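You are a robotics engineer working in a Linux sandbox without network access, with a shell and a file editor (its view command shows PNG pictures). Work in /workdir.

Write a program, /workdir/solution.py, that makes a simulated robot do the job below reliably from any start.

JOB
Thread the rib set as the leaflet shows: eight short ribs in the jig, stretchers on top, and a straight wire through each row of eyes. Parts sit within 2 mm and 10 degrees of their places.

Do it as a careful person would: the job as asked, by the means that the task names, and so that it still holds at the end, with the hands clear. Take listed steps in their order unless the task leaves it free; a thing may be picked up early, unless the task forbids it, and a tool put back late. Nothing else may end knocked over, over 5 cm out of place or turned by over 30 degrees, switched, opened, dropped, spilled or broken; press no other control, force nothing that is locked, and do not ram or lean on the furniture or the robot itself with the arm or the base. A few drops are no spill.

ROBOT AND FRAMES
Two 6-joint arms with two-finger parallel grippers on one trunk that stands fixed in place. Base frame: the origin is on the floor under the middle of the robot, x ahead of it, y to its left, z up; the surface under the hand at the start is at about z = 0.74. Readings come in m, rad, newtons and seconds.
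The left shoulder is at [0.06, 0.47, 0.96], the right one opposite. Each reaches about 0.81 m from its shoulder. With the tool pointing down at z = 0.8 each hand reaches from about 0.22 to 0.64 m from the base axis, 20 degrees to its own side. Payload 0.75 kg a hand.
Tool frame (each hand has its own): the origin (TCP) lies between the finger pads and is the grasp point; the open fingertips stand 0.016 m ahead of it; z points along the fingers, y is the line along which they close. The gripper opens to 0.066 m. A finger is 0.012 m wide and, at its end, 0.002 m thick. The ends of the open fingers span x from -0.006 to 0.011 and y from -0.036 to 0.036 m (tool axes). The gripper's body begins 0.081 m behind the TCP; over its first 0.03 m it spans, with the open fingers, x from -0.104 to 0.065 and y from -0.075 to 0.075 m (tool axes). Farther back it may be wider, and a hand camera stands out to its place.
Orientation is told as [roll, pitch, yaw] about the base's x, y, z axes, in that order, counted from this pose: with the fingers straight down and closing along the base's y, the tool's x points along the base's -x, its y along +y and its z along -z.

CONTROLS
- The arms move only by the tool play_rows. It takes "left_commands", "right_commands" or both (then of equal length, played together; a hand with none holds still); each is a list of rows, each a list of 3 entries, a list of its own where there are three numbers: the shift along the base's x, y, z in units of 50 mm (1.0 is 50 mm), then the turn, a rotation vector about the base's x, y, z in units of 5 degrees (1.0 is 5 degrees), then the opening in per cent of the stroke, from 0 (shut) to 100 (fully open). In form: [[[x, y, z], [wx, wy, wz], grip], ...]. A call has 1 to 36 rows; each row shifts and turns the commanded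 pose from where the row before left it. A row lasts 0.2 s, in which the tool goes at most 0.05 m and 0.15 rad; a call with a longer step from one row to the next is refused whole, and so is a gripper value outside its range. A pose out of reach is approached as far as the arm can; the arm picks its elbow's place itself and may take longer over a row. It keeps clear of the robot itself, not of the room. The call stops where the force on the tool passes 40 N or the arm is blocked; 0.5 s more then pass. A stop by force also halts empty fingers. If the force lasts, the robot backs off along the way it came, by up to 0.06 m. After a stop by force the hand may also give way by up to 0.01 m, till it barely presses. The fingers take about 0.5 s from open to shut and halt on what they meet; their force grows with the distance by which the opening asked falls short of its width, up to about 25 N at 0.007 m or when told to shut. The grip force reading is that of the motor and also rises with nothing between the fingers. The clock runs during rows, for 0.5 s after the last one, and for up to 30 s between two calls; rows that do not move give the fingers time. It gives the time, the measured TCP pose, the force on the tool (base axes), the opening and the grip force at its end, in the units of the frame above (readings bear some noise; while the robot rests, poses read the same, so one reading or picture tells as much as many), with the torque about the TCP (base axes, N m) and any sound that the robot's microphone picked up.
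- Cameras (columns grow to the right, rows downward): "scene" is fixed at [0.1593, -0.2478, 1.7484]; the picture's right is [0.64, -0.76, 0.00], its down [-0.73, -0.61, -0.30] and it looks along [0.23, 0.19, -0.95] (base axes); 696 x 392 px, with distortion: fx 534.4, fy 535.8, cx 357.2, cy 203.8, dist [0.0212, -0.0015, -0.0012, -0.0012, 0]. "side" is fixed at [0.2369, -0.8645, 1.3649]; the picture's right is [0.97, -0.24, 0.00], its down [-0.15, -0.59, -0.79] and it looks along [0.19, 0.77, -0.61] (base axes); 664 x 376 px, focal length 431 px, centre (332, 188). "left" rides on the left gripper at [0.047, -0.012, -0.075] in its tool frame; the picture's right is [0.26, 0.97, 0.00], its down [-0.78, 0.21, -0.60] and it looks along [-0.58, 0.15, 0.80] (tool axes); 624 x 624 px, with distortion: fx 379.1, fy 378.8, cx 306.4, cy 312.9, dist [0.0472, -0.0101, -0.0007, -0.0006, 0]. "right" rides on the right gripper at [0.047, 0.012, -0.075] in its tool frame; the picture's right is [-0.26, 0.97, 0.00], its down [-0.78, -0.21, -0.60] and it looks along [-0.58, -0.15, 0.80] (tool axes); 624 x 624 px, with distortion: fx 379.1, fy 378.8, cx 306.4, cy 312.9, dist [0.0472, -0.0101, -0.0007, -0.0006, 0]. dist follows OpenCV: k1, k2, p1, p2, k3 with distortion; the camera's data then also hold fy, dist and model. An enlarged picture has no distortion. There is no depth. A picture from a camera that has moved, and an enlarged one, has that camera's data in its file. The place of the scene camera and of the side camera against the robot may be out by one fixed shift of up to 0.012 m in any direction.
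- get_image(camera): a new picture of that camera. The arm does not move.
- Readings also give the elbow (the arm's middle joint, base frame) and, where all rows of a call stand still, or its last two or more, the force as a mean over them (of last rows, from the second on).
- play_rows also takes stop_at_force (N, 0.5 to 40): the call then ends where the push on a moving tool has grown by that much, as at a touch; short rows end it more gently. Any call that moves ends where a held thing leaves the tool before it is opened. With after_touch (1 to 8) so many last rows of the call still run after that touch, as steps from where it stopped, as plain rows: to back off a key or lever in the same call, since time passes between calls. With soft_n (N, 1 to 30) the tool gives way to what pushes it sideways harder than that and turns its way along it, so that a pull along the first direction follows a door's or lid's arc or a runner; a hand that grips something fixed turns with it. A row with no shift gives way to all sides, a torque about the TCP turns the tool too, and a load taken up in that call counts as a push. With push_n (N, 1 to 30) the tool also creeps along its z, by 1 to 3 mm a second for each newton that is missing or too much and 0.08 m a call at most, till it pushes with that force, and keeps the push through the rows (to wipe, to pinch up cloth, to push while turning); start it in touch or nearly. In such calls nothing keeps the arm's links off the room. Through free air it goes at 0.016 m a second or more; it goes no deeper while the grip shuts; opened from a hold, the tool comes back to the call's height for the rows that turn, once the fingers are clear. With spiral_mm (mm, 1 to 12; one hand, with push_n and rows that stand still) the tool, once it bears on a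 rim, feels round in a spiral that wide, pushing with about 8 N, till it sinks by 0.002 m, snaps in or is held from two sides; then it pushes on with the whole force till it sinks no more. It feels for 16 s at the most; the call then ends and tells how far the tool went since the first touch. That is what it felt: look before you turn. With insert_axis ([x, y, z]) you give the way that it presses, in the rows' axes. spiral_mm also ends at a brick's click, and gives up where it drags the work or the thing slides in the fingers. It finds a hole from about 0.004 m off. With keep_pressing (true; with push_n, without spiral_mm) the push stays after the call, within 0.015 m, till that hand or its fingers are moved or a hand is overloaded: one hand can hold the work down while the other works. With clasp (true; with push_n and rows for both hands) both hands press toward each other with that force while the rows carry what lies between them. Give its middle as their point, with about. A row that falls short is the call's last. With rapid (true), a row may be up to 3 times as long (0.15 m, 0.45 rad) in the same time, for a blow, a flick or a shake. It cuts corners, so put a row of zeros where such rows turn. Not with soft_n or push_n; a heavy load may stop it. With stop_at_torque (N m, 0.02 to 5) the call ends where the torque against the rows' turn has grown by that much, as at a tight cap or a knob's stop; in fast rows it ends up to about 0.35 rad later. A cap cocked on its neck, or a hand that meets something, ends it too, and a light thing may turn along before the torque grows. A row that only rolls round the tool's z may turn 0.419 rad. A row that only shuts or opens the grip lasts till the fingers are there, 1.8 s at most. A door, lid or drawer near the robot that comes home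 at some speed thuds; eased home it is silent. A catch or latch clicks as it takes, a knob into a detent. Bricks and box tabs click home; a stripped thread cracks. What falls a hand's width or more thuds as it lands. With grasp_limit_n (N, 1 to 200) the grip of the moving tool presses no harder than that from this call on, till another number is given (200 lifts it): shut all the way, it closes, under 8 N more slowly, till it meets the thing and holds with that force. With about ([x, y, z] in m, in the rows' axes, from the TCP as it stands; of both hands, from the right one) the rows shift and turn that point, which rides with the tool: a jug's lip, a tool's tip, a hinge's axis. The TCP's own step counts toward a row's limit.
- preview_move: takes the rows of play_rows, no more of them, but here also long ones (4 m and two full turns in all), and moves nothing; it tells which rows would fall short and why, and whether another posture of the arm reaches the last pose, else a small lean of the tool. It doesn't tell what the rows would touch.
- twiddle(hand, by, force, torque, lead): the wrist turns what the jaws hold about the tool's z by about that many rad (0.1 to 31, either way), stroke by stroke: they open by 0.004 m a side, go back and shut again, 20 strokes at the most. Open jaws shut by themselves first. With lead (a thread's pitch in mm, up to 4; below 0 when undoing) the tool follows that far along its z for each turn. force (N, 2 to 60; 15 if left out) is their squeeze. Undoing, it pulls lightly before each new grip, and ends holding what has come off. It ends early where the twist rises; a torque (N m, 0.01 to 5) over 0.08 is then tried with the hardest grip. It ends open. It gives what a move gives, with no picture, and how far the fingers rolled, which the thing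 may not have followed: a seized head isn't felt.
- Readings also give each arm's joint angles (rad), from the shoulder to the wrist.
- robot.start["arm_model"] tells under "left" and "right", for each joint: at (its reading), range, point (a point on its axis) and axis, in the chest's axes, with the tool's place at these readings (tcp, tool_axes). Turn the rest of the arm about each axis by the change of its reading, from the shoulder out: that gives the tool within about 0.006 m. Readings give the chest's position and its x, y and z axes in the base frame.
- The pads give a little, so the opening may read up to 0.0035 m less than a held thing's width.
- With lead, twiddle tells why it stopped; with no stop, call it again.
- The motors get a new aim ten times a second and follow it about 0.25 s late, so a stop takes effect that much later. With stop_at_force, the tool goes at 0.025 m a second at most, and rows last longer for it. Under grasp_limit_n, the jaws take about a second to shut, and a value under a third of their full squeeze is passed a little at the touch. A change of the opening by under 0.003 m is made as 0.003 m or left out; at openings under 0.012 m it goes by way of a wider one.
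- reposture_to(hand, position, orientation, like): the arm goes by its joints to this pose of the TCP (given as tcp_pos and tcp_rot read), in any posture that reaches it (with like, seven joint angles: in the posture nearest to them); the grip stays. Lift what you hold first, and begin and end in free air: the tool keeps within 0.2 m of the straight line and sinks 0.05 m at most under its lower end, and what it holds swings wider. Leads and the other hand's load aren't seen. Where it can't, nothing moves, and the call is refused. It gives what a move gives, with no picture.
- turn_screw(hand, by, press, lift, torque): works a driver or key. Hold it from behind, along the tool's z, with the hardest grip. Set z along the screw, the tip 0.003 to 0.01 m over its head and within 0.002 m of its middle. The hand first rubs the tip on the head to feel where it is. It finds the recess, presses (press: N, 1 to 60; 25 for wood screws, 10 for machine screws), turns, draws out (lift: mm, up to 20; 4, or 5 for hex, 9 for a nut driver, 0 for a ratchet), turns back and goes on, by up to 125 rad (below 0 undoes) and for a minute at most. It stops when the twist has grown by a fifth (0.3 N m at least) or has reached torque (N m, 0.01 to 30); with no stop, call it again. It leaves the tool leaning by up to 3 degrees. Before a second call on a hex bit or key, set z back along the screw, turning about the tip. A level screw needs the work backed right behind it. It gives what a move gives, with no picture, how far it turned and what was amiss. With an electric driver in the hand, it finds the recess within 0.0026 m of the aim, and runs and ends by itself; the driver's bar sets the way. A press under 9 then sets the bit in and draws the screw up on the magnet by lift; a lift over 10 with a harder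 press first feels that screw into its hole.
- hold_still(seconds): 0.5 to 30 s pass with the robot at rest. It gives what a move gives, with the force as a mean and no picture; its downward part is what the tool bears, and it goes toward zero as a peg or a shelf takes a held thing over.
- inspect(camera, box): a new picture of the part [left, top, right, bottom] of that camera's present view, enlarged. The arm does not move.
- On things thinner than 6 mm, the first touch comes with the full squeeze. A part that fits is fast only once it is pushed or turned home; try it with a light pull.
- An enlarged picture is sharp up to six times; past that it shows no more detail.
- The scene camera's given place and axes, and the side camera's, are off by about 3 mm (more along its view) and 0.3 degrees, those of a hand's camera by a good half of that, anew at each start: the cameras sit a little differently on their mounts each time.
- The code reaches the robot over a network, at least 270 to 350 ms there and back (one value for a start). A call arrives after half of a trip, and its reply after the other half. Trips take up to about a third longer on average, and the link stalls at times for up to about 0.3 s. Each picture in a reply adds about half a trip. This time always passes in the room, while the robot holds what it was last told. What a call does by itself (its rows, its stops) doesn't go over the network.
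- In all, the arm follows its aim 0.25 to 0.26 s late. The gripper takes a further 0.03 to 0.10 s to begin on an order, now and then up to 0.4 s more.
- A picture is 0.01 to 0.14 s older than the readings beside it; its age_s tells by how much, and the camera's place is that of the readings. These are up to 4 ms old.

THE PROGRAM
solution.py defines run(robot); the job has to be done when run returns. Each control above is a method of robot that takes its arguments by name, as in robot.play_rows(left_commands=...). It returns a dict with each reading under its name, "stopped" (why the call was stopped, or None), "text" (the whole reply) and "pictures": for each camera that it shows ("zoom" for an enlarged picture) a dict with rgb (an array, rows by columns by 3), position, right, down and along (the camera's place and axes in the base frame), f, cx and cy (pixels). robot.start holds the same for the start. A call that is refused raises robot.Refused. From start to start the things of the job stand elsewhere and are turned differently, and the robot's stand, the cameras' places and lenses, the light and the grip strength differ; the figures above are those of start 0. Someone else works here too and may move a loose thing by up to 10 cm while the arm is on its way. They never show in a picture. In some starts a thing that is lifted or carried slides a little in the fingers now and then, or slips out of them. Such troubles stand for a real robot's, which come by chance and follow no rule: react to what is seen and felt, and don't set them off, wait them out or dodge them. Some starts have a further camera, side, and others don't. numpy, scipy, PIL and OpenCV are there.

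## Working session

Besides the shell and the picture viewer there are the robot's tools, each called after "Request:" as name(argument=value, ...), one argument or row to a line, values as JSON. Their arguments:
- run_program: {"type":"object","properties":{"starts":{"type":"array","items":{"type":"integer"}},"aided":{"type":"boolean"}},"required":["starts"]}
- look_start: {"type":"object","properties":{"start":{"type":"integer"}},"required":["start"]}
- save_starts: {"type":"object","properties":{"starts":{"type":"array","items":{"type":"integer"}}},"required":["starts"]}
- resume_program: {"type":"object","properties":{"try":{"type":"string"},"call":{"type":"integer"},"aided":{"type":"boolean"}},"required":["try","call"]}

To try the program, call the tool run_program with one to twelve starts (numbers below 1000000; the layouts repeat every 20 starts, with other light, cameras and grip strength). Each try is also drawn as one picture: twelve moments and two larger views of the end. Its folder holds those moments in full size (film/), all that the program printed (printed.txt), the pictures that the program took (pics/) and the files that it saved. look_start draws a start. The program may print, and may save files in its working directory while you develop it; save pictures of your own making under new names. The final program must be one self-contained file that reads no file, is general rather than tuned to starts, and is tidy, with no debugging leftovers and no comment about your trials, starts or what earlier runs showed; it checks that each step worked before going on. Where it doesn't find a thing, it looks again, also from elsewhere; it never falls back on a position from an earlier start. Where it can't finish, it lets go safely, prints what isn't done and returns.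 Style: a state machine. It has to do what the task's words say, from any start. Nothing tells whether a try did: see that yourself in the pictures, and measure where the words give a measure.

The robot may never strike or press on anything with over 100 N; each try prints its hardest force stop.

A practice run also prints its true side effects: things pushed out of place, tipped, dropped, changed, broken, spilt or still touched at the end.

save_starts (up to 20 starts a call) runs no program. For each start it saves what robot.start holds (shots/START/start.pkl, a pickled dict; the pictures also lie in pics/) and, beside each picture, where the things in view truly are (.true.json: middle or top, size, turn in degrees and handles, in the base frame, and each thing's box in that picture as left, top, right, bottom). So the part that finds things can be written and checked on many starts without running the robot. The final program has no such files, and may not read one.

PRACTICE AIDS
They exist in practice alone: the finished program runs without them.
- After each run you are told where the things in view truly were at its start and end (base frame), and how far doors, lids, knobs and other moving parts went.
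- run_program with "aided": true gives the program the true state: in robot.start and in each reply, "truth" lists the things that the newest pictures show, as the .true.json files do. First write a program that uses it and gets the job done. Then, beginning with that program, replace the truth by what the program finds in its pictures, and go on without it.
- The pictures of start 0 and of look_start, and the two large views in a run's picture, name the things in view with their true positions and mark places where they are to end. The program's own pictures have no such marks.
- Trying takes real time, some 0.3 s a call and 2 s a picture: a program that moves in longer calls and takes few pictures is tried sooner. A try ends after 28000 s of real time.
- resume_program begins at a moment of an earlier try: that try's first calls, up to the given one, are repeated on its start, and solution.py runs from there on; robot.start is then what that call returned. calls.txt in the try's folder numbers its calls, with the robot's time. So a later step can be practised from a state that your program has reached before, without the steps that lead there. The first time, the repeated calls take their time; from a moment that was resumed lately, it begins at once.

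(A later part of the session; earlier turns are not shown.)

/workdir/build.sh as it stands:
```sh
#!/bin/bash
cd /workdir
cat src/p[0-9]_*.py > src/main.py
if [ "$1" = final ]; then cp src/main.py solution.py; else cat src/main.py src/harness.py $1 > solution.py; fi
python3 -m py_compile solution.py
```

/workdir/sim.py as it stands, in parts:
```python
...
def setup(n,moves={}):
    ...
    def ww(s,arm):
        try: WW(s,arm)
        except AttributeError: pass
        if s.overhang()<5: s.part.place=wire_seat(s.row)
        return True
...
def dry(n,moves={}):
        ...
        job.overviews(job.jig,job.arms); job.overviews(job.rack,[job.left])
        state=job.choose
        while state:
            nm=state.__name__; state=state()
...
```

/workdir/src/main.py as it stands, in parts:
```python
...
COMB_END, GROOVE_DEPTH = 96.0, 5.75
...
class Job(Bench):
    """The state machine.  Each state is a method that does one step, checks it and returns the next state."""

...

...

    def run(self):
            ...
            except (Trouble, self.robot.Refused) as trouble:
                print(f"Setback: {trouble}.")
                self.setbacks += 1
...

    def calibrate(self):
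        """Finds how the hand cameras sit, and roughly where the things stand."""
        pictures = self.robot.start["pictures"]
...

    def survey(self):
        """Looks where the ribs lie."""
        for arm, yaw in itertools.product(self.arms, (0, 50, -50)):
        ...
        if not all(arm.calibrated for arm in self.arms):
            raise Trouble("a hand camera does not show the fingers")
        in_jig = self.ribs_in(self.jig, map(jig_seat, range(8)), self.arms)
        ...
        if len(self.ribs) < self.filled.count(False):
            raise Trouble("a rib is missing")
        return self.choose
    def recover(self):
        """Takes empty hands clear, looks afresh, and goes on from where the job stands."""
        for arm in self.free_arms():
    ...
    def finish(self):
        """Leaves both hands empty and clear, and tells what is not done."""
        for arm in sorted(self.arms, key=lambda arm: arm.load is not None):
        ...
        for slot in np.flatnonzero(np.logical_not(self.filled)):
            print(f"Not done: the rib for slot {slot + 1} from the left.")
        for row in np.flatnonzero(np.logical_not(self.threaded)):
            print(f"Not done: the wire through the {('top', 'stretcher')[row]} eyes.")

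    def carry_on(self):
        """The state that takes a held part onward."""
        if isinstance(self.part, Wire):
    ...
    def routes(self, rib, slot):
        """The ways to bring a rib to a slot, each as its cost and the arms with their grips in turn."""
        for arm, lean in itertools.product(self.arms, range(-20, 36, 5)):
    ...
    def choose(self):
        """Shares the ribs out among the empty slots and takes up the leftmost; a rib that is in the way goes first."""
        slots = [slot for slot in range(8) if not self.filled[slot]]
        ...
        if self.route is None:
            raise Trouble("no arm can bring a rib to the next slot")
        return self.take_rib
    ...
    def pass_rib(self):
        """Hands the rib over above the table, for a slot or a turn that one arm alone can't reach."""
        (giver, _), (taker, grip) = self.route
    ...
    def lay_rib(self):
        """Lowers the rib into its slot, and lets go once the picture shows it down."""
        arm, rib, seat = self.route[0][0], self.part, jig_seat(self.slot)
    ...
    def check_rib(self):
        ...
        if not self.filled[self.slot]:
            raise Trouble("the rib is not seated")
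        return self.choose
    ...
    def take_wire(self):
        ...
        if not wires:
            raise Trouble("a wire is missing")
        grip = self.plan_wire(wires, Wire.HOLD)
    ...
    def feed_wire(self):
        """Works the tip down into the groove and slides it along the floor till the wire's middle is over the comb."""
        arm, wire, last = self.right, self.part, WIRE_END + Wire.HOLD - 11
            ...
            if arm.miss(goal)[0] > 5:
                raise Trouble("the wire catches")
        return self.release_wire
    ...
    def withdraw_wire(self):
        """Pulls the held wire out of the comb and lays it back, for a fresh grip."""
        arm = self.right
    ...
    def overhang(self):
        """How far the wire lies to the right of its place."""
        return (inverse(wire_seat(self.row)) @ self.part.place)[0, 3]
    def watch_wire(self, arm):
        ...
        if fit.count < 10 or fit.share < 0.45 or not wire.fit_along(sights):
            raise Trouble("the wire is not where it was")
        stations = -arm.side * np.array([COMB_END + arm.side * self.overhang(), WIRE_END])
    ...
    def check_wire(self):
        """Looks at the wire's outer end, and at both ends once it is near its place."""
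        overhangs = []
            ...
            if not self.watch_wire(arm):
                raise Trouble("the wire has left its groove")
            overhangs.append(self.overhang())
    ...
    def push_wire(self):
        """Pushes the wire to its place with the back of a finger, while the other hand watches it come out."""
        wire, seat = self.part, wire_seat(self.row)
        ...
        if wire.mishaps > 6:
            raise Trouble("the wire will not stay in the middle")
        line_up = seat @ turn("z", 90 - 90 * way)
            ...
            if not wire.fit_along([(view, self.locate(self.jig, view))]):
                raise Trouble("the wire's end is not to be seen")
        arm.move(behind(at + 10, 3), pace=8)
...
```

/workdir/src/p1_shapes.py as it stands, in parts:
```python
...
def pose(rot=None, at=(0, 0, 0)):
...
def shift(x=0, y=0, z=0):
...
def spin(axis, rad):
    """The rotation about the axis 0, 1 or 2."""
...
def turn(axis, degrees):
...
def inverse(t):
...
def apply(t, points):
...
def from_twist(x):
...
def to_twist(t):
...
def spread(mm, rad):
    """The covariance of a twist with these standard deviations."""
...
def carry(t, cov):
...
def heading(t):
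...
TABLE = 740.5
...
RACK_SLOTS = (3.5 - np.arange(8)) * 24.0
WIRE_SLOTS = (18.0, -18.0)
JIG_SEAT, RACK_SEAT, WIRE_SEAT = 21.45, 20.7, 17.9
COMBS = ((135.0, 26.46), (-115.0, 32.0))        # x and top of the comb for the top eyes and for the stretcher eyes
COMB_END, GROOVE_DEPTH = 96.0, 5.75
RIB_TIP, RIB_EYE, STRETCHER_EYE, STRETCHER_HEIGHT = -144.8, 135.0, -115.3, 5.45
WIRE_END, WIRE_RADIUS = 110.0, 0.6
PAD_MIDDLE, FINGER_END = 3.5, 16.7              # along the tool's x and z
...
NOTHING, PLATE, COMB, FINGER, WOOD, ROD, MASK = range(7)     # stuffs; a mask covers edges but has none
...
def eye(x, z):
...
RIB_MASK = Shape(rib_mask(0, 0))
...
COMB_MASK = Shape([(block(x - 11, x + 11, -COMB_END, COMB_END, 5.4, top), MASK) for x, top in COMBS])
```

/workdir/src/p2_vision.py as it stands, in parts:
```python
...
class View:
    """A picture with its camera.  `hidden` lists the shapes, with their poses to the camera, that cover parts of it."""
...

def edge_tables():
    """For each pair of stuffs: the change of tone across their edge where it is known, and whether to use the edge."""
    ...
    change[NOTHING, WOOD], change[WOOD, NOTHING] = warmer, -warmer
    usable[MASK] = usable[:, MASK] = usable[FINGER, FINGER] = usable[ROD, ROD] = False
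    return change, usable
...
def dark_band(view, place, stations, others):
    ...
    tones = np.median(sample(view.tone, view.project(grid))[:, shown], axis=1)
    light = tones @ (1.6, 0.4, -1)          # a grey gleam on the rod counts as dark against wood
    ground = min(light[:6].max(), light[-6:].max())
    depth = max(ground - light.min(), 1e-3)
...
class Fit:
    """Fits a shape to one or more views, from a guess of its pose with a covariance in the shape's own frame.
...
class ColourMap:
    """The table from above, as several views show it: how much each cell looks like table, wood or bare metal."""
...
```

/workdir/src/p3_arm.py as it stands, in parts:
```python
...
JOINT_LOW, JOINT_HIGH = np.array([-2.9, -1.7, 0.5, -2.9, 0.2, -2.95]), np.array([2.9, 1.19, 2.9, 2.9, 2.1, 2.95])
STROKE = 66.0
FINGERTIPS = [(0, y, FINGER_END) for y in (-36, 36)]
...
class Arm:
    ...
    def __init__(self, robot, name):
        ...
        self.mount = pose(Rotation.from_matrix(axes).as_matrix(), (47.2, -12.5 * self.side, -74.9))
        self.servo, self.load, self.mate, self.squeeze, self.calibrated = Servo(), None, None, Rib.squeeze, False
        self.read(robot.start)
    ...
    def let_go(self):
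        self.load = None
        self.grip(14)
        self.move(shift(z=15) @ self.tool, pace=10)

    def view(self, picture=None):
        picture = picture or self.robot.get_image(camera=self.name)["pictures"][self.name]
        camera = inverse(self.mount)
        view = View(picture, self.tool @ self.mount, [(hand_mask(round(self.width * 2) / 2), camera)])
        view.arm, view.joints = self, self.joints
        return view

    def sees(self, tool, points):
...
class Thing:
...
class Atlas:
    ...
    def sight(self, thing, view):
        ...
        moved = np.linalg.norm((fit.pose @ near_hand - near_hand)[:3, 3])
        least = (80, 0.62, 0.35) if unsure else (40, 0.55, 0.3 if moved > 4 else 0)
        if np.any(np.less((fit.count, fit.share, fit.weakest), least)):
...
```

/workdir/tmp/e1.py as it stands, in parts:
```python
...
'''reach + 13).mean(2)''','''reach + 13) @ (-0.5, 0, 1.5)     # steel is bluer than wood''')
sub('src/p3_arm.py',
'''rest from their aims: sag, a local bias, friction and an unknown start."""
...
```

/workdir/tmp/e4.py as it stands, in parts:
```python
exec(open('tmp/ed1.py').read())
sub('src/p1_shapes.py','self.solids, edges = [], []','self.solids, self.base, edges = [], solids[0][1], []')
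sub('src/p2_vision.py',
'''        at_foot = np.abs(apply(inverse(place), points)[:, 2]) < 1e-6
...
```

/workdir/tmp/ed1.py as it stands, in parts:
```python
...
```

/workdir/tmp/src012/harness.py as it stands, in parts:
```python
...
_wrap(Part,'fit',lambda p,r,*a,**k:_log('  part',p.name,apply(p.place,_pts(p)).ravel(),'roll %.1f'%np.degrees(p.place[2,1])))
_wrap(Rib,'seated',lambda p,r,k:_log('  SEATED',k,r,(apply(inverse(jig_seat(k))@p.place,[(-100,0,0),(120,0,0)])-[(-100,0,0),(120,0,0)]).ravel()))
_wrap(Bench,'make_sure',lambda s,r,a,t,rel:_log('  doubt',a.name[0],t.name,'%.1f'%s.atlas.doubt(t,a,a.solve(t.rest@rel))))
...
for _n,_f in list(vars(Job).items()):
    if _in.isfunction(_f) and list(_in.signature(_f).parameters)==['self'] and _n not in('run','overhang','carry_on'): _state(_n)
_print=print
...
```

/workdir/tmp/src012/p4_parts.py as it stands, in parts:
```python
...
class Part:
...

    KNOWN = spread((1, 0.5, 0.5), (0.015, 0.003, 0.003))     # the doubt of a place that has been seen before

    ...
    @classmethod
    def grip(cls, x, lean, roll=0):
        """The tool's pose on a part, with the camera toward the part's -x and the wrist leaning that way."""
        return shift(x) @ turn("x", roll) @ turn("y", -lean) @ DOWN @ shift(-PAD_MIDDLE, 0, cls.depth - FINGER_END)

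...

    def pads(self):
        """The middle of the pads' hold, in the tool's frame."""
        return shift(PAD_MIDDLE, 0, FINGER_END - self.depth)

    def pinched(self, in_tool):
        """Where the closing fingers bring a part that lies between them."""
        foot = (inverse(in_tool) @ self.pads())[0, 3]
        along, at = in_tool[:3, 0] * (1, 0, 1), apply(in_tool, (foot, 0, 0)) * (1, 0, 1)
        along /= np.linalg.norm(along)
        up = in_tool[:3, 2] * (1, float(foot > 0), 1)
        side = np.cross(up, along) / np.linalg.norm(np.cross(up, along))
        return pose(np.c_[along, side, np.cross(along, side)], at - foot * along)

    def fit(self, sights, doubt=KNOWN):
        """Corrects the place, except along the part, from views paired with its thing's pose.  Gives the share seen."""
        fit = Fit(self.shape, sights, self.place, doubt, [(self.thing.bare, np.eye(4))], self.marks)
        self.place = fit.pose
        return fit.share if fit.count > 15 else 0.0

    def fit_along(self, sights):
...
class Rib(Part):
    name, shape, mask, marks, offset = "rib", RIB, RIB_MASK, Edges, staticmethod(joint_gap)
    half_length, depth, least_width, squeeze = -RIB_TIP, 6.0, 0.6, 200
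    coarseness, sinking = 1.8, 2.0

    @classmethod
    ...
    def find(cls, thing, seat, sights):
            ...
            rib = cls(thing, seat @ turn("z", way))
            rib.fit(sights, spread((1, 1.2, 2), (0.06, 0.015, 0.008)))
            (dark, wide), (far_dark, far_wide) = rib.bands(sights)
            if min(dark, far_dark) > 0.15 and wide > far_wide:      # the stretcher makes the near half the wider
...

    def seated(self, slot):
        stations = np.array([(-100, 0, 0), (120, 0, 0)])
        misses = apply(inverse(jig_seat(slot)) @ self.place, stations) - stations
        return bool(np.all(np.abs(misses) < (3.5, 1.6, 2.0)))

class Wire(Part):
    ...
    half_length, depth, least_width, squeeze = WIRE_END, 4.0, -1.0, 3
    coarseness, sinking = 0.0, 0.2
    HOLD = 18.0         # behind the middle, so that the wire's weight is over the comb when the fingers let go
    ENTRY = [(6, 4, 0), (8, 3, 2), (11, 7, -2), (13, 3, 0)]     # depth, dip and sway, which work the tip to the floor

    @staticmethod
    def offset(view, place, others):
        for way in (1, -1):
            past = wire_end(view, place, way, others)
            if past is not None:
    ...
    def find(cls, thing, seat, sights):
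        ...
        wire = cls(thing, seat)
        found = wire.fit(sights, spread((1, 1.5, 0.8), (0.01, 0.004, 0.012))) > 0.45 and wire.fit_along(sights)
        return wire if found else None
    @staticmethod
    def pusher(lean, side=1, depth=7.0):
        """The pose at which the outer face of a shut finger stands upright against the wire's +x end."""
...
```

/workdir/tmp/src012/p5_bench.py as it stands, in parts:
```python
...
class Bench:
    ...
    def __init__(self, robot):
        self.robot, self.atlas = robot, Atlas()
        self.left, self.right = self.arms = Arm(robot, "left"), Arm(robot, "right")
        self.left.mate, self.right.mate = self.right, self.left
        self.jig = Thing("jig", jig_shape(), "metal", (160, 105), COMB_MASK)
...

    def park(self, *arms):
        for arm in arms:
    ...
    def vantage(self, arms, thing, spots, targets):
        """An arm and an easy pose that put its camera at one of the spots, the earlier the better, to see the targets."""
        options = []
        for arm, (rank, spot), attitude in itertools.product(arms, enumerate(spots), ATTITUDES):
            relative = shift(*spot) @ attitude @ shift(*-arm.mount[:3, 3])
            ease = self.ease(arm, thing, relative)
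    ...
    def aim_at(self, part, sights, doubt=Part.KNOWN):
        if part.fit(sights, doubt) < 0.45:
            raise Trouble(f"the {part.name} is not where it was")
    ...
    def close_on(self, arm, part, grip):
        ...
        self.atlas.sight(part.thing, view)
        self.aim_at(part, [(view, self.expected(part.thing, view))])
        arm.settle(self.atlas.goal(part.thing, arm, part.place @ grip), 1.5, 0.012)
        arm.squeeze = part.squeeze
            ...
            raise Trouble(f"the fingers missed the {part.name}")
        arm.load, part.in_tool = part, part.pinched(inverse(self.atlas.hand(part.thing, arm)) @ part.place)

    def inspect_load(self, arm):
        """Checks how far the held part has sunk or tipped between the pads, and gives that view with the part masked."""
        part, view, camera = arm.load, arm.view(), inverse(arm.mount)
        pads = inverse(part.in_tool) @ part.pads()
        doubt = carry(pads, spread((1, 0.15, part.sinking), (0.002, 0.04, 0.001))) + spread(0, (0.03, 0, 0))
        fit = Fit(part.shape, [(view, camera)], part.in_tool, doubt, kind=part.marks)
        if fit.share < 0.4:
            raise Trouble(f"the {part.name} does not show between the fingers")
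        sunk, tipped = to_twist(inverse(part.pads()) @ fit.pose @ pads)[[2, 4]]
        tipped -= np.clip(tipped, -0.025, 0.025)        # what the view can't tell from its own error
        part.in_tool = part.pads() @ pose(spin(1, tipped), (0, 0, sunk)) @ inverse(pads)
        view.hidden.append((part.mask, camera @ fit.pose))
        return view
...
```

```bash
cd /workdir; cat > tmp/e5.py <<'E'
exec(open('tmp/ed1.py').read())
sub('src/p2_vision.py',
'''def edge_tables():''','''AGAINST_WOOD = np.array([1.6, 0.4, -1])     # a measure of light in which a grey gleam on a rod counts as dark


def edge_tables():''',
'''    usable[MASK] =''','''    change[ROD, WOOD], change[WOOD, ROD] = AGAINST_WOOD, -AGAINST_WOOD
    usable[MASK] =''',
'''    light = tones @ (1.6, 0.4, -1)          # a grey gleam on the rod counts as dark against wood
''','''    light = tones @ AGAINST_WOOD
''')
sub('src/p3_arm.py',
'''        self.grip(14)
        self.move(shift(z=15) @ self.tool, pace=10)
''','''        self.grip(14)
        self.squeeze = FULL_SQUEEZE
        self.move(shift(z=15) @ self.tool, pace=10)

    def set_down(self):
        """Lowers the load to just over the things on the table, and lets go."""
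        height = apply(self.tool, self.load.ends())[:, 2].min() - TABLE
        self.move(shift(z=min(35 - height, 0)) @ self.tool, pace=10, free=False)
        self.let_go()
''',
'STROKE = 66.0','STROKE, FULL_SQUEEZE = 66.0, 200','None, None, Rib.squeeze, False','None, None, FULL_SQUEEZE, False',
'least = (80, 0.62, 0.35)','least = (80, 0.62, 0.37)')
sub('src/p4_parts.py',
'spread((1, 0.5, 0.5), (0.015, 0.003, 0.003))     #','spread((1, 0.5, 0.5), (0.06, 0.003, 0.003))      #',
'''    def grip(cls, x, lean, roll=0):''','''    def grip(cls, x, lean):''',
'shift(x) @ turn("x", roll) @ turn("y", -lean)','shift(x) @ turn("y", -lean)',
'''    def pads(self):
        """The middle of the pads' hold, in the tool's frame."""
        return shift(PAD_MIDDLE, 0, FINGER_END - self.depth)

    def pinched(self, in_tool):
        """Where the closing fingers bring a part that lies between them."""
        foot = (inverse(in_tool) @ self.pads())[0, 3]
        along, at = in_tool[:3, 0] * (1, 0, 1), apply(in_tool, (foot, 0, 0)) * (1, 0, 1)
        along /= np.linalg.norm(along)
        up = in_tool[:3, 2] * (1, float(foot > 0), 1)
        side = np.cross(up, along) / np.linalg.norm(np.cross(up, along))
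        return pose(np.c_[along, side, np.cross(along, side)], at - foot * along)

    def fit(self, sights, doubt=KNOWN):
        """Corrects the place, except along the part, from views paired with its thing's pose.  Gives the share seen."""
        fit = Fit(self.shape, sights, self.place, doubt, [(self.thing.bare, np.eye(4))], self.marks)
        self.place = fit.pose
        return fit.share if fit.count > 15 else 0.0
''','''    def hold(self):
        """Where along the part the pads hold it."""
        return apply(inverse(self.in_tool), (PAD_MIDDLE, 0, FINGER_END - self.depth))[0]

    def pinch(self, in_tool):
        """Takes the part, which lay at this pose between the open fingers, to where closing them brings it."""
        self.in_tool = in_tool
        along, at = in_tool[:3, 0] * (1, 0, 1), apply(in_tool, (self.hold(), 0, 0)) * (1, 0, 1)
        along /= np.linalg.norm(along)
        self.in_tool = pose(np.c_[along, (0, 1, 0), np.cross(along, (0, 1, 0))], at - self.hold() * along)

    def fit(self, sights, doubt=KNOWN):
        """Corrects the part's axis from views paired with its thing's pose, and tells whether they show the part."""
        fit = Fit(self.shape, sights, self.place, doubt, [(self.thing.bare, np.eye(4))], self.marks)
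        change, seen = inverse(self.place) @ fit.pose, fit.count > 15 and fit.share > 0.4
        if seen:
            self.place = self.place @ from_twist(np.r_[change[:3, 3], np.cross((1, 0, 0), change[:3, 0])])
        return seen
''',
'''-RIB_TIP, 6.0, 0.6, 200
    coarseness, sinking = 1.8, 2.0
''','''-RIB_TIP, 6.0, 0.6, FULL_SQUEEZE
    coarseness, play = 1.8, spread((1, 0.3, 2), (0.04, 0.02, 0.01))     # along it in a picture, and between the pads
''',
'''            rib.fit(sights, spread((1, 1.2, 2), (0.06, 0.015, 0.008)))
            (dark''','''            if not rib.fit(sights, spread((1, 1.2, 2), (0.06, 0.015, 0.008))):
                continue
            (dark''',
'''    def seated(self, slot):
''','''    def seated(self, slot, within=(3.5, 1.6, 2.0)):
''','np.abs(misses) < (3.5, 1.6, 2.0)','np.abs(misses) < within',
'''    coarseness, sinking = 0.0, 0.2
    HOLD = 18.0         # behind the middle, so that the wire's weight is over the comb when the fingers let go
    ENTRY = [(6, 4, 0), (8, 3, 2), (11, 7, -2), (13, 3, 0)]     # depth, dip and sway, which work the tip to the floor
''','''    coarseness, play = 0.0, spread((1, 0.15, 0.2), (0.002, 0.04, 0.001))
    HOLD = 18.0         # behind the middle, so that the wire's weight is over the comb when the fingers let go
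    FED = WIRE_END + HOLD - 11      # the tip's depth in the comb when the fingers have come up to it
    ENTRY = [(7, 2, 3), (9, 10, -3), (13, 5, -0.7)]     # depth, dip and sway, which work the tip to the groove's floor
''',
'''        for way in (1, -1):
            past''','''        for way in sorted((1, -1), key=lambda way: np.linalg.norm(apply(place, (way * WIRE_END, 0, 0)))):
            past''',
'(0.01, 0.004, 0.012))) > 0.45 and','(0.01, 0.004, 0.012))) and',
'side=1, depth=7.0','side, depth=11.0')
sub('src/p5_bench.py',
'''        self.robot, self.atlas = robot, Atlas()
''','''        self.robot, self.atlas = robot, Atlas()
        self.setbacks, self.chance = 0, np.random.default_rng(0)
''',
'''    def park(self, *arms):''','''    def whim(self, *shape):
        """Noise that grows with the setbacks in a row, so that a step is not tried in the same way again."""
        return min(self.setbacks, 3) * self.chance.uniform(-1, 1, shape)

    def park(self, *arms):''',
'''        options = []
        for arm, (rank, spot), attitude in itertools.product(arms, enumerate(spots), ATTITUDES):
''','''        options, spots = [], self.whim(len(spots), 3) * (10, 10, 4) + spots
        ranks = np.arange(len(spots)) + 4 * self.whim(len(spots))
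        for arm, (rank, spot), attitude in itertools.product(arms, zip(ranks, spots), ATTITUDES):
''',
'if part.fit(sights, doubt) < 0.45:','if not part.fit(sights, doubt):',
'''        self.aim_at(part, [(view, self.expected(part.thing, view))])
''','''        part.fit([(view, self.expected(part.thing, view))])
''',
'''        arm.load, part.in_tool = part, part.pinched(inverse(self.atlas.hand(part.thing, arm)) @ part.place)
''','''        arm.load = part
        part.pinch(inverse(self.atlas.hand(part.thing, arm)) @ part.place)
''',
'''        """Checks how far the held part has sunk or tipped between the pads, and gives that view with the part masked."""
        part, view, camera = arm.load, arm.view(), inverse(arm.mount)
        pads = inverse(part.in_tool) @ part.pads()
        doubt = carry(pads, spread((1, 0.15, part.sinking), (0.002, 0.04, 0.001))) + spread(0, (0.03, 0, 0))
        fit = Fit(part.shape, [(view, camera)], part.in_tool, doubt, kind=part.marks)
        if fit.share < 0.4:
            raise Trouble(f"the {part.name} does not show between the fingers")
        sunk, tipped = to_twist(inverse(part.pads()) @ fit.pose @ pads)[[2, 4]]
        tipped -= np.clip(tipped, -0.025, 0.025)        # what the view can't tell from its own error
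        part.in_tool = part.pads() @ pose(spin(1, tipped), (0, 0, sunk)) @ inverse(pads)
''','''        """Checks how the held part has sunk or turned between the pads, and gives that view with the part masked."""
        part, view, camera, hold = arm.load, arm.view(), inverse(arm.mount), shift(arm.load.hold())
        combs = [(COMB_MASK, inverse(self.atlas.hand(self.jig, arm)))]
        fit = Fit(part.shape, [(view, camera)], part.in_tool, carry(hold, part.play), combs, part.marks)
        if fit.count > 10 and fit.share < 0.4:
            raise Trouble(f"the {part.name} does not show between the fingers")
        change = to_twist(inverse(part.in_tool @ hold) @ fit.pose @ hold) * (0, 0, 1, 0, 1, 1)
        change[4] -= np.clip(change[4], -0.025, 0.025)      # what the view can't tell from its own error
        part.in_tool = part.in_tool @ hold @ from_twist(change) @ inverse(hold)
''')
E
python3 tmp/e5.py
cat > src/p6_job.py <<'E'


# ---------------------------------------------------------------------------------------------------------- the job

class Job(Bench):
    """The state machine.  Each state is a method that does one step, checks it and returns the next state."""

    MOST_SETBACKS = 8       # in a row, with no new part in its place

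    def __init__(self, robot):
        super().__init__(robot)
        self.ribs, self.filled, self.threaded = [], [False] * 8, [False] * 2
        self.part = self.slot = self.route = self.row = self.lean = self.roll = self.pushes = self.inserted = None

    def run(self):
        state, most_done = self.calibrate, 0
        while state:
            try:
                state = state()
            except (Trouble, self.robot.Refused) as trouble:
                print(f"Setback: {trouble}.")
                self.setbacks += 1
                state = self.recover if self.setbacks <= self.MOST_SETBACKS else self.finish
            if sum(self.filled + self.threaded) > most_done:
                most_done, self.setbacks = sum(self.filled + self.threaded), 0

    def calibrate(self):
        """Finds how the hand cameras sit, and roughly where the things stand."""
        pictures = self.robot.start["pictures"]
        views = [View(picture) for name, picture in pictures.items() if name not in ("left", "right")]
        for arm in self.arms:
            picture = pictures[arm.name]
            if arm.calibrate(arm.view(picture)):
                views.append(arm.view(picture))
        colours = ColourMap(views)
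        for thing in (self.jig, self.rack, self.wire_rack):
            thing.place_by(colours)
        return self.survey

    def survey(self):
        """Looks where the ribs lie."""
        for arm, yaw in itertools.product(self.arms, (0, 50, -50)):
            if not arm.calibrated:
                self.park(arm.mate)
                arm.travel(shift(400, 250 * arm.side, 950) @ turn("z", yaw + 8 * self.whim()) @ DOWN, STROKE)
                arm.calibrate(arm.view())
        if not all(arm.calibrated for arm in self.arms):
            raise Trouble("a hand camera does not show the fingers")
        in_jig, before = self.ribs_in(self.jig, map(jig_seat, range(8)), self.arms), self.filled
        self.filled = [rib is not None and rib.seated(slot) for slot, rib in enumerate(in_jig)]
        if np.greater(before, self.filled).any():
            raise Trouble("a rib seems to have left its slot")
        ready = all(self.filled) or any(self.threaded)
        if self.inserted:
            return self.check_wire if ready and self.part.mishaps < 3 else self.draw_wire
        if ready:
            return self.finish if all(self.threaded) else self.take_wire
        in_rack = self.ribs_in(self.rack, [shift(0, y, RACK_SEAT) for y in RACK_SLOTS], [self.left])
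        self.ribs = [rib for rib, done in zip(in_jig + in_rack, self.filled + [False] * 8) if rib and not done]
        if len(self.ribs) < self.filled.count(False):
            raise Trouble("a rib is missing")
        return self.choose

    def recover(self):
        """Takes empty hands clear, looks afresh, and goes on from where the job stands."""
        for arm in self.free_arms():
            if arm.tool[2, 3] < TABLE + 140:
                arm.grip(max(arm.opening, 14) if arm.width > Rib.least_width else 0)
                arm.move(arm.tool @ shift(z=-40), pace=14)
        if self.right.load and self.inserted:
            return self.withdraw_wire
        if self.setbacks > 1:
            for thing in (self.jig, self.rack, self.wire_rack):
                thing.disturb(10)
        for arm in self.arms:
            if arm.load:
                arm.load.mishaps += 1
                self.overview(self.jig, [arm.mate])
                if arm.load.mishaps < 3:
                    return self.carry_on()
                self.put_back(arm)
        return self.survey

    def finish(self):
        """Leaves both hands empty and clear, and tells what is not done."""
        for arm in sorted(self.arms, key=lambda arm: arm.load is not None):
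            for way_out in (self.withdraw_wire if self.inserted else functools.partial(self.put_back, arm), arm.set_down):
                with contextlib.suppress(Trouble, self.robot.Refused):
                    if arm.load:
                        way_out()
            with contextlib.suppress(Trouble, self.robot.Refused):
                self.park(arm)
        for slot in np.flatnonzero(np.logical_not(self.filled)):
            print(f"Not done: the rib for slot {slot + 1} from the left.")
        for row in np.flatnonzero(np.logical_not(self.threaded)):
            print(f"Not done: the wire through the {('top', 'stretcher')[row]} eyes.")

    def carry_on(self):
        """The state that takes a held part onward."""
        if isinstance(self.part, Wire):
            return self.feed_wire
        return self.pass_rib if len(self.route) > 1 else self.lay_rib

    # -------------------------------------------------------------------------------------------------------- ribs

    def routes(self, rib, slot):
        """The ways to bring a rib to a slot, each as its cost and the arms with their grips in turn."""
        firsts = [Rib.grip(70, lean) for lean in (0, -15, 10, -25)]
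        for arm in self.arms:
            giving = [self.ease_of_taking(arm.mate, rib, first) for first in firsts]
            for lean in range(-20, 36, 5):
                grip = Rib.laying_grip(lean)
                laying = self.ease(arm, self.jig, jig_seat(slot) @ grip)
                options = [(self.ease_of_taking(arm, rib, grip), abs(lean - 5) / 400, [])]
                options += [(ease, 0.45 + abs(lean - 25) / 200 + rank / 100, [(arm.mate, first)])
                            for rank, (ease, first) in enumerate(zip(giving, firsts))
                            if apply(first, GRIPPER_BODY)[:, 0].min() > apply(grip, GRIPPER_BODY)[:, 0].max() + 10]
                for taking, cost, before in options:
                    least = min(taking, laying)
                    if least > 0.02:
                        yield cost - least + 10 * max(0.12 - least, 0) + 0.03 * self.whim(), before + [(arm, grip)]

    def choose(self):
        """Shares the ribs out among the empty slots and takes up the leftmost; a rib that is in the way goes first."""
        slots = [slot for slot in range(8) if not self.filled[slot]]
        astray = [rib for rib in self.ribs if rib.thing is self.jig]
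        ribs, slots = (astray, slots[:1]) if astray else (self.ribs, slots)
        best = [[min(self.routes(rib, slot), key=lambda route: route[0], default=(100, None)) for rib in ribs]
                for slot in slots]
        chosen = linear_sum_assignment([[cost for cost, _ in row] for row in best])[1][0]
        self.slot, self.part, self.route = slots[0], ribs[chosen], best[0][chosen][1]
        if self.route is None:
            raise Trouble("no arm can bring a rib to the next slot")
        return self.take_rib

    def take_rib(self):
        (arm, grip), (layer, laying) = self.route[0], self.route[-1]
        self.make_sure(layer, self.jig, jig_seat(self.slot) @ laying)
        self.take(arm, self.part, grip)
        self.ribs.remove(self.part)
        arm.move(shift(z=14) @ arm.tool, pace=8)
        return self.carry_on()

    def pass_rib(self):
        """Hands the rib over above the table, for a slot or a turn that one arm alone can't reach."""
        (giver, _), (taker, grip) = self.route
        meeting = shift(380, 0, TABLE + 95) @ turn("z", 90 * giver.side)
        self.park(taker)
        giver.travel(self.atlas.goal(self.jig, giver, inverse(self.jig.rest) @ meeting @ inverse(self.part.in_tool)))
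        rib = Rib(self.jig, self.atlas.hand(self.jig, giver) @ self.part.in_tool)
        sights, above = [], grip @ shift(z=-50)
        aside = max((turn("x", roll) @ above for roll in (-28, 28)),
                    key=lambda relative: self.ease(taker, self.jig, rib.place @ relative))
        for relative in (aside, above):
            view = self.look_from(taker, self.jig, rib.place @ relative)
            view.hidden.append((RIB_MASK, self.expected(self.jig, view) @ rib.place))
            self.atlas.sight(self.jig, view)
            view.hidden.pop()
            sights.append((view, self.expected(self.jig, view)))
        self.aim_at(rib, sights, spread(2, (0.06, 0.003, 0.008)) + carry(shift(70), spread(0, (0, 0.03, 0))))
        self.close_on(taker, rib, grip)
        self.part, self.route, rib.place, giver.load = rib, self.route[1:], jig_seat(self.slot), None
        giver.grip(20)
        giver.move(giver.tool @ shift(z=-40))
        return self.lay_rib

    def lay_rib(self):
        """Lowers the rib into its slot, and lets go once the picture shows it down."""
        arm, rib, seat = self.route[0][0], self.part, jig_seat(self.slot)
        self.visit(arm, self.jig, shift(z=28) @ seat @ inverse(rib.in_tool))
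        self.locate(self.jig, self.inspect_load(arm))
        for _ in range(3):
            self.lower(arm, self.jig, seat @ inverse(rib.in_tool))
            self.locate(self.jig, self.inspect_load(arm))
            if Rib(self.jig, self.atlas.hand(self.jig, arm) @ rib.in_tool).seated(self.slot, within=(2.5, 2.2, 4.5)):
                break
        arm.let_go()
        return self.check_rib

    def check_rib(self):
        rib, = self.ribs_in(self.jig, [jig_seat(self.slot)], [self.route[0][0]])
        self.filled[self.slot] = rib is not None and rib.seated(self.slot)
        if not self.filled[self.slot]:
            raise Trouble("the rib is not seated")
        return self.survey if all(self.filled) else self.choose

    # ------------------------------------------------------------------------------------------------------- wires

    def plan_wire(self, wires):
        """Picks the wire, the hand's lean and its roll for feeding that the right arm finds easiest."""
        arm, options = self.right, []
        for lean, roll in itertools.product(range(-25, 11, 5), range(-35, 36, 5)):
            grip = Wire.grip(Wire.HOLD, lean)
            ease = self.ease(arm, self.jig, *[feeding(self.row, Wire.HOLD, roll, depth, 3, dip) @ grip
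                                              for depth, dip in ((0, 0), (12, 16), (Wire.FED, 35))])
            for wire, first in itertools.product(wires, (0, -15, 15)):
                rolled = Wire(wire.thing, wire.place @ turn("x", first))
                least = min(ease, self.ease_of_taking(arm, rolled, grip))
                cost = (abs(lean + 15) + abs(first) + 2 * abs(roll)) / 500 + 0.01 * self.whim()
                options.append((least - cost + 3 * min(least - 0.1, 0), rolled, lean, roll))
        _, self.part, self.lean, self.roll = max(options, key=lambda option: option[0])

    def take_wire(self):
        self.row, arm, wires = self.threaded.index(False), self.right, []
        self.make_sure(arm, self.jig, wire_seat(self.row) @ Wire.grip(WIRE_END, 0))
        sights = self.overviews(self.wire_rack, [arm])
        for wire in filter(None, (Wire.find(self.wire_rack, shift(0, y, WIRE_SEAT), sights) for y in WIRE_SLOTS)):
            wires += [wire, Wire(self.wire_rack, wire.place @ turn("z", 180))]
        if not wires:
            raise Trouble("a wire is missing")
        self.plan_wire(wires)
        self.take(arm, self.part, Wire.grip(Wire.HOLD, self.lean))
        arm.move(shift(z=14) @ arm.tool, pace=8)
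        return self.feed_wire

    def feeding(self, depth, rise=3.0, dip=0.0, aside=0.0):
        return feeding(self.row, self.part.hold(), self.roll, depth, rise, dip, aside)

    def feed_wire(self):
        """Works the tip down into the groove and slides it along the floor till the wire's middle is over the comb."""
        arm, wire, side = self.right, self.part, 1 if self.roll >= 0 else -1
        self.visit(arm, self.jig, self.feeding(Wire.FED - 5, 24, -24) @ inverse(wire.in_tool))
        self.locate(self.jig, self.inspect_load(arm))
        over = self.feeding(7, 11, -9, 2 * side)
        arm.move(self.holding(arm, self.feeding(7, 24, -24)), self.holding(arm, over), pace=20)
        self.inspect_load(arm)
        arm.settle(self.holding(arm, over))
        self.inserted = wire
        for depth, dip, sway in Wire.ENTRY + [(depth, 3.5, -0.7) for depth in np.linspace(30, Wire.FED, 5)]:
            pressed, lying = self.feeding(depth, 3, dip, side * sway), self.feeding(depth, 3, 0, side * sway)
            goal, wire.in_tool = self.holding(arm, pressed), wire.in_tool @ inverse(pressed) @ lying
            arm.move(goal, pace=4)
            if arm.miss(goal)[0] > 5:
                raise Trouble("the wire catches")
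        return self.release_wire

    def release_wire(self):
        self.jig.disturb(0.5)
        self.part, self.pushes = Wire(self.jig, self.feeding(WIRE_END + self.part.hold() - 11, 0)), 0
        self.right.let_go()
        return self.check_wire

    def draw_wire(self):
        """Takes hold again of a wire that does not run well; one that is far in is first drawn part of the way out."""
        arm, wire, hold = self.right, self.part, np.clip(COMB_END + 11 - self.overhang(), Wire.HOLD, WIRE_END - 4)
        wire.place = wire.place @ turn("x", self.roll)
        self.take(arm, wire, Wire.grip(hold, self.lean))
        if hold < Wire.HOLD + 10:
            arm.load, self.part, self.inserted.in_tool = self.inserted, self.inserted, wire.in_tool
            return self.withdraw_wire
        arm.move(self.holding(arm, self.feeding(Wire.FED, 1)), pace=6)
        wire.place = self.feeding(Wire.FED, 0)
        arm.let_go()
        with contextlib.suppress(Trouble):
            self.watch_wire(arm)
        return self.draw_wire

    def withdraw_wire(self):
        """Pulls the held wire out of the comb and lays it back, for a fresh grip."""
        arm = self.right
        arm.move(self.holding(arm, self.feeding(-10)), pace=6)
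        self.inserted = None
        self.put_back(arm)
        return self.survey

    def overhang(self):
        """How far the wire lies to the right of its place."""
        return (inverse(wire_seat(self.row)) @ self.part.place)[0, 3]

    def watch_wire(self, arm):
        """Fits the wire's end on an arm's side of the comb in two views, and checks that it lies in the groove."""
        wire, seat, sights = self.part, wire_seat(self.row), []
        (x, top), end = COMBS[self.row], WIRE_END + max(-arm.side * self.overhang(), 0)
        targets = [(x, arm.side * y, top - 5) for y in np.linspace(30, end + 20, 8)]
        for tilts in ((-28,), (12, 4, -4)):
            spots = [(x + np.sign(x) * 150 * np.tan(np.radians(tilt)), arm.side * (end / 2 + back), top + 150)
                     for tilt in tilts for back in (25, 70)]
            view = self.look_from(arm, self.jig, self.vantage([arm], self.jig, spots, targets)[1])
            sights.append((view, self.locate(self.jig, view)))
        mouth = shift(-arm.side * COMB_END - self.overhang())
        fit = max((Fit(None, sights, seat @ shift(self.overhang()), carry(mouth, doubt), [(COMB_MASK, np.eye(4))], Ridges)
                   for doubt in (spread(0.4, 0.004), spread((1, 1.5, 3), (0.01, 0.03, 0.012)))), key=lambda fit: fit.share)
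        if fit.count < 10 or fit.share < 0.45:
            raise Trouble("the wire is not where it was")
        wire.place = fit.pose
        if not wire.fit_along(sights):
            raise Trouble("the wire's end is not to be seen")
        stations = np.outer((COMB_END + arm.side * self.overhang(), WIRE_END), (-arm.side, 0, 0))
        if np.abs(apply(inverse(seat) @ wire.place, stations)[:, 1:]).max() > 2.1:
            wire.mishaps += 2
            raise Trouble("the wire has left its groove")

    def check_wire(self):
        """Looks at the wire's outer end, and at both ends once it is near its place."""
        overhangs = []
        for arm in self.arms if self.overhang() < 5 else [self.right]:
            self.park(arm.mate)
            self.watch_wire(arm)
            overhangs.append(self.overhang())
        self.part.place = wire_seat(self.row) @ shift(np.mean(overhangs))
        if abs(self.overhang()) > (1.2 if self.pushes < 4 else 1.7):
            return self.push_wire
        self.threaded[self.row], self.inserted = True, None
        return self.survey

    def push_wire(self):
        """Pushes the wire to its place with the back of a finger, while the other hand watches it come out."""
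        wire, seat = self.part, wire_seat(self.row)
        arm = self.right if self.overhang() > 0 else self.left
        way, out = -arm.side, abs(self.overhang())
        self.pushes += 1
        if self.pushes % 5 == 0:
            raise Trouble("the wire will not stay in the middle")
        line_up = seat @ turn("z", 90 - 90 * way)
        pusher = max((Wire.pusher(lean, side) for lean in (0, -10, 10, -20, 20, -30, 30) for side in (1, -1)),
                     key=lambda pusher: self.ease(arm, self.jig, line_up @ pusher, line_up @ shift(out + 12) @ pusher))

        def behind(mm, rise):
            return self.atlas.goal(self.jig, arm, line_up @ shift(mm, 0, rise) @ pusher)

        self.visit(arm, self.jig, line_up @ shift(out + 12, 0, 20) @ pusher, 0)
        arm.move(behind(out + 12, -1), behind(out + 7, -1), pace=8)
        arm.settle(behind(out + 7, -1))
        for at in np.linspace(out, 4, int(out // 18) + 2)[1:] if out > 5 else [out + 1]:
            arm.move(behind(at, 1 - 2 * at / max(out, 5)), pace=5)
            wire.place = seat @ shift(way * min(at, out))
            if arm.miss(behind(at, 0))[0] > 6:
                wire.mishaps += 1
                raise Trouble("the wire catches")
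        self.watch_wire(arm.mate)
        for _ in range(5):
            if way * self.overhang() < 0.8:
                break
            at -= way * self.overhang() - 0.2
            arm.move(behind(at, 1), pace=2)
            view = arm.mate.view()
            if not wire.fit_along([(view, self.locate(self.jig, view))]):
                raise Trouble("the wire's end is not to be seen")
        arm.move(behind(at + 10, 3), pace=8)
        return self.check_wire


def run(robot):
    Job(robot).run()
E
sed -i "s/_wrap(Rib,'seated',lambda p,r,k:/_wrap(Rib,'seated',lambda p,r,k,**kw:/; s/_log('  SEATED',k,r/_log('  DOWN' if kw else '  SEATED',k,r/; s/'run','overhang','carry_on'/'run','overhang','carry_on'/" src/harness.py
./build.sh; python3 - <<'E'
import re
s=open('/workdir/sim.py').read()
s=s.replace("        except AttributeError: pass\n        if s.overhang()<5","        except AttributeError: pass\n        if s.overhang()<5")
s=s.replace("state=job.choose\n","state=job.choose; job.survey=lambda:(job.finish if all(job.threaded) else job.take_wire)\n")
open('/workdir/sim.py','w').write(s)
E
time python3 sim.py 0 1 2 3 4 5 6 8 10 11 | cut -c1-330
```

```text
0  rows 2807 room 0.17 dq 0.23 lj0:0.40/0.84 rj0:0.40/0.84 lr0:0.40/0.84 rr0:0.40/0.84 H rj1:0.40/0.84 H H rw1:0.40/1.00 rw0:0.40/1.00 rj0:0.40/1.00 lj0:0.29/1.00 lj3:0.29/1.00 lj0:0.37/1.00 rw1:0.38/1.00 rj1:0.40/1.00 lj1:0.40/1.00 lj0:0.40/1.00 lj0:0.39/1.00
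1  rows 2493 room 0.22 dq 0.22 lj0:0.40/0.84 rj0:0.40/0.84 lr3:0.40/0.84 lr0:0.22/0.84 H rj1:0.40/0.84 rw1:0.40/1.00 rw0:0.40/1.00 rj1:0.40/1.00 lj0:0.40/1.00 lj0:0.30/1.00 rj0:0.40/1.00 rw1:0.39/1.00 lj0:0.33/1.00
2  rows 2389 room 0.01 dq 0.20 lj0:0.40/0.84 rj0:0.40/0.84 lr3:0.23/0.84 lr0:0.10/0.84 rw1:0.40/1.00 rw0:0.10/0.72 rj0:0.26/0.88 rj4:0.29/1.00 lj0:0.39/1.00 lj3:0.40/1.00 lj0:0.40/1.00 rj0:0.40/1.00 rj5:0.33/1.00 rw3:0.40/1.00 rj1:0.40/1.00 rj0:0.28/1.00
3  rows 2469 room 0.14 dq 0.16 lj0:0.40/0.84 rj0:0.40/0.84 lr1:0.38/0.84 lr1:0.40/0.76 rw1:0.40/1.00 rw0:0.40/1.00 rj1:0.28/1.00 rj1:0.40/1.00 lj0:0.40/1.00 rj0:0.40/1.00 rw1:0.35/1.00
4  rows 2697 room 0.27 dq 0.22 lj0:0.40/0.84 rj0:0.40/0.84 lr0:0.40/0.84 rr0:0.28/0.84 H rj1:0.40/0.84 H H rw1:0.40/1.00 rw0:0.40/1.00 rj0:0.40/1.00 lj0:0.36/1.00 lj1:0.27/1.00 lj0:0.40/1.00 lj0:0.35/1.00 rw1:0.36/1.00 rj1:0.40/1.00 lj1:0.40/1.00 lj0:0.39/1.00
5  rows 2338 room 0.11 dq 0.19 lj0:0.40/0.84 rj0:0.40/0.84 lr3:0.38/0.84 lr0:0.11/0.84 rw1:0.40/1.00 rw0:0.38/1.00 rj0:0.40/0.88 rj1:0.40/1.00 lj0:0.40/1.00 lj0:0.31/1.00 rj0:0.40/1.00 rj3:0.36/1.00 rj0:0.39/1.00
6  rows 2834 room 0.26 dq 0.21 lj0:0.40/0.84 rj0:0.40/0.84 lr0:0.40/0.84 rr0:0.40/0.84 H rj1:0.40/0.84 H H H H rw1:0.40/1.00 rw0:0.40/1.00 rj0:0.40/1.00 rj0:0.38/1.00 lj0:0.30/1.00 lj5:0.29/1.00 rj0:0.33/1.00 rw1:0.36/1.00 rj1:0.31/1.00 lj0:0.39/1.00 lj0:0.40/1.00
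8  rows 2375 room 0.17 dq 0.18 lj0:0.40/0.84 rj0:0.40/0.84 lr3:0.40/0.84 lr1:0.40/0.76 rw1:0.40/1.00 rw0:0.35/0.88 rj0:0.40/0.88 rj0:0.26/1.00 lj0:0.40/1.00 lj5:0.40/1.00 rj0:0.33/1.00 rj1:0.26/1.00 rw3:0.40/1.00 rj0:0.40/1.00 rj1:0.40/1.00 lj0:0.39/1.00
10  rows 2524 room 0.12 dq 0.21 lj0:0.40/0.84 rj0:0.40/0.84 lr3:0.26/0.84 lr0:0.22/0.84 H rj1:0.40/0.84 rw1:0.40/1.00 rw0:0.40/1.00 rj1:0.40/1.00 rj1:0.30/1.00 lj0:0.40/1.00 lj0:0.26/1.00 lj0:0.34/1.00 rj0:0.40/1.00 lj0:0.39/1.00 rj0:0.39/1.00
11  rows 2724 room 0.26 dq 0.19 lj0:0.40/0.84 rj0:0.40/0.84 lr0:0.38/0.84 rr1:0.30/0.72 H rj1:0.40/0.84 H H H rw1:0.40/1.00 rw0:0.40/1.00 rj1:0.40/1.00 lj0:0.26/1.00 lj3:0.39/1.00 lj0:0.40/1.00 rj0:0.40/1.00 rj1:0.32/1.00 rw1:0.37/1.00 lj0:0.39/1.00 lj0:0.36/1.00
real	1m8.053s
user	1m49.250s
sys	0m0.282s
```

```bash
cd /workdir; cat > tmp/r1.py <<'E'
from sim import *
for n,mv in ((5,{}),(2,{}),(7,{}),(19,{})):
    job,rob,notes,worst=setup(n,mv); print(n,job.jig.rest[:2,3],job.rack.rest[:2,3],heading(job.rack.rest))
    for slot in (0,4,6,7):
        print('  ',slot,*['%5.2f%s'%(c,''.join(a.name[0] for a,_ in r).ljust(2)) if r else '   --  ' for c,r in (min(job.routes(rib,slot),key=lambda r:r[0],default=(100,None)) for rib in job.ribs)])
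E
python3 - < tmp/r1.py; grep "PLACE\|STATE choose\|Setback" runs/012_start25/log.txt | cut -c1-120 | head -24
```

```text
5 [460.  35.] [461. 293.] 2.0
   0 -0.39l  -0.39l  -0.25l  -0.39l  -0.40l  -0.35l  -0.40l  -0.40l 
   4 -0.39l  -0.39l  -0.19l  -0.39l  -0.40l  -0.29l  -0.40l  -0.40l 
   6 -0.24l  -0.24l  -0.01l  -0.26l  -0.30l  -0.23l  -0.33l  -0.33l 
   7 -0.09l  -0.10l   0.19lr -0.16l  -0.19l  -0.17l  -0.20l  -0.25l 
2 [510.  35.] [510. 295.] 0.0
   0 -0.40l  -0.40l  -0.19l  -0.40l  -0.40l  -0.28l  -0.40l  -0.40l 
   4 -0.31l  -0.31l   0.27lr -0.34l  -0.36l  -0.18l  -0.39l  -0.39l 
   6  0.05lr  0.05lr  0.27lr -0.10l  -0.14l   0.13lr -0.21l  -0.21l 
   7  0.05lr  0.05lr  0.27lr  0.05lr -0.06l   0.13lr -0.12l  -0.12l 
7 [460.  35.] [460. 295.] 0.0
   0 -0.39l  -0.39l  -0.20l  -0.39l  -0.40l  -0.35l  -0.40l  -0.40l 
   4 -0.39l  -0.39l  -0.14l  -0.39l  -0.40l  -0.27l  -0.40l  -0.40l 
   6 -0.24l  -0.24l   0.13l  -0.25l  -0.28l  -0.20l  -0.33l  -0.33l 
   7  0.03l  -0.09l   0.24lr -0.14l  -0.18l  -0.14l  -0.20l  -0.22l 
19 [460.  35.] [460. 295.] 0.0
   0 -0.39l  -0.39l  -0.20l  -0.39l  -0.40l  -0.35l  -0.40l  -0.40l 
   4 -0.39l  -0.39l  -0.14l  -0.39l  -0.40l  -0.27l  -0.40l  -0.40l 
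   6 -0.24l  -0.24l   0.13l  -0.25l  -0.28l  -0.20l  -0.33l  -0.33l 
   7  0.03l  -0.09l   0.24lr -0.14l  -0.18l  -0.14l  -0.20l  -0.22l 
   0    0.0   PLACE jig True (array([454.,  32.]), np.float64(2.5))
   0    0.0   PLACE rib holder True (array([454., 296.]), np.float64(2.5))
   0    0.0   PLACE wire holder True (array([ 442., -236.]), np.float64(-77.5))
  11   49.4 STATE choose slot None [] real 70
  34  107.4 STATE choose slot 0 [('l', -67, -10)] real 159
  56  166.2 STATE choose slot 1 [('l', -67, -5)] real 239
  77  222.7 STATE choose slot 2 [('l', -67, -5)] real 314
  99  281.2 STATE choose slot 3 [('l', -66, 0)] real 387
 120  337.6 STATE choose slot 4 [('l', -66, 0)] real 457
 141  395.0 PRINT Setback: the rib is not seated.
 150  430.0 STATE choose slot 5 [('l', -66, 5)] real 582
 174  489.4 STATE choose slot 5 [('l', -66, 5)] real 660
 198  550.9 PRINT Setback: the rib is not seated.
 207  585.6 STATE choose slot 6 [('l', -66, 10)] real 756
 236  656.3 STATE choose slot 6 [('r', -66, 5)] real 832
 236  656.3 PRINT Setback: no arm can bring a rib to the next slot.
 246  693.4 STATE choose slot 7 [] real 876
 246  693.4 PRINT Setback: no arm can bring a rib to the next slot.
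 256  733.6 STATE choose slot 7 [] real 929
 256  733.6 PRINT Setback: no arm can bring a rib to the next slot.
 266  774.7 STATE choose slot 7 [] real 975
 266  774.7 PRINT Setback: no arm can bring a rib to the next slot.
 276  815.6 STATE choose slot 7 [] real 1017
 276  815.6 PRINT Setback: no arm can bring a rib to the next slot.
```

```bash
cd /workdir; cat > tmp/exp2.py <<'E'

class Exp(Job):
    def __init__(s,r):
        super().__init__(r); s.cyc=[0,0]; s.err=0; s.rng=np.random.default_rng(int(abs(r.start['left_tcp_pos'][0])*1e4)); s.mode=s.rng.integers(4); s.forced=False
        mv=s.right.move
        def move(*g,**k):
            mv(*g,**k)
            if s.inserted and s.right.load:
                W=[w for w in _H.calls[-1][2].get('truth') or [] if w['name']=='straight wire']
                if W:
                    w=min(W,key=lambda w:np.linalg.norm(np.array(w['centre'])*1e3-s.right.tool[:3,3]))
                    _log('  TIP %.1f top %.1f'%tuple(np.array(w['foot_top_z'])*1e3-740-(COMBS[s.row][1]-GROOVE_DEPTH)),w['yaw'])
        s.right.move=move
    def feeding(s,depth,rise=3.0,dip=0.0,aside=0.0):
        return super().feeding(depth,rise,dip,aside+(s.err if 0<depth<31 else 0))
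    def feed_wire(s):
        c=s.cyc[s.row]; s.cyc[s.row]+=1
        s.err=[1.5,-1.5][c] if c<2 else 0
        _log('EXP','D',s.err,'row',s.row,'roll',s.roll)
        r=super().feed_wire()
        return r if c>=2 else s.withdraw_wire
    def check_wire(s):
        r=super().check_wire()
        if not s.forced and s.row==s.mode%2:
            if s.mode<2 or s.threaded[s.row]:
                s.forced=True; _log('FORCED DRAW',s.mode); s.threaded[s.row]=False; s.inserted=s.keep; s.part.mishaps=3; return s.survey
        return r
    def release_wire(s):
        s.keep=s.inserted; return super().release_wire()
def _main(robot): Exp(robot).run()
E
./build.sh tmp/exp2.py; cp -r src tmp/src013; cp src/main.py tmp/main013.py
```

```text
(no output)
```

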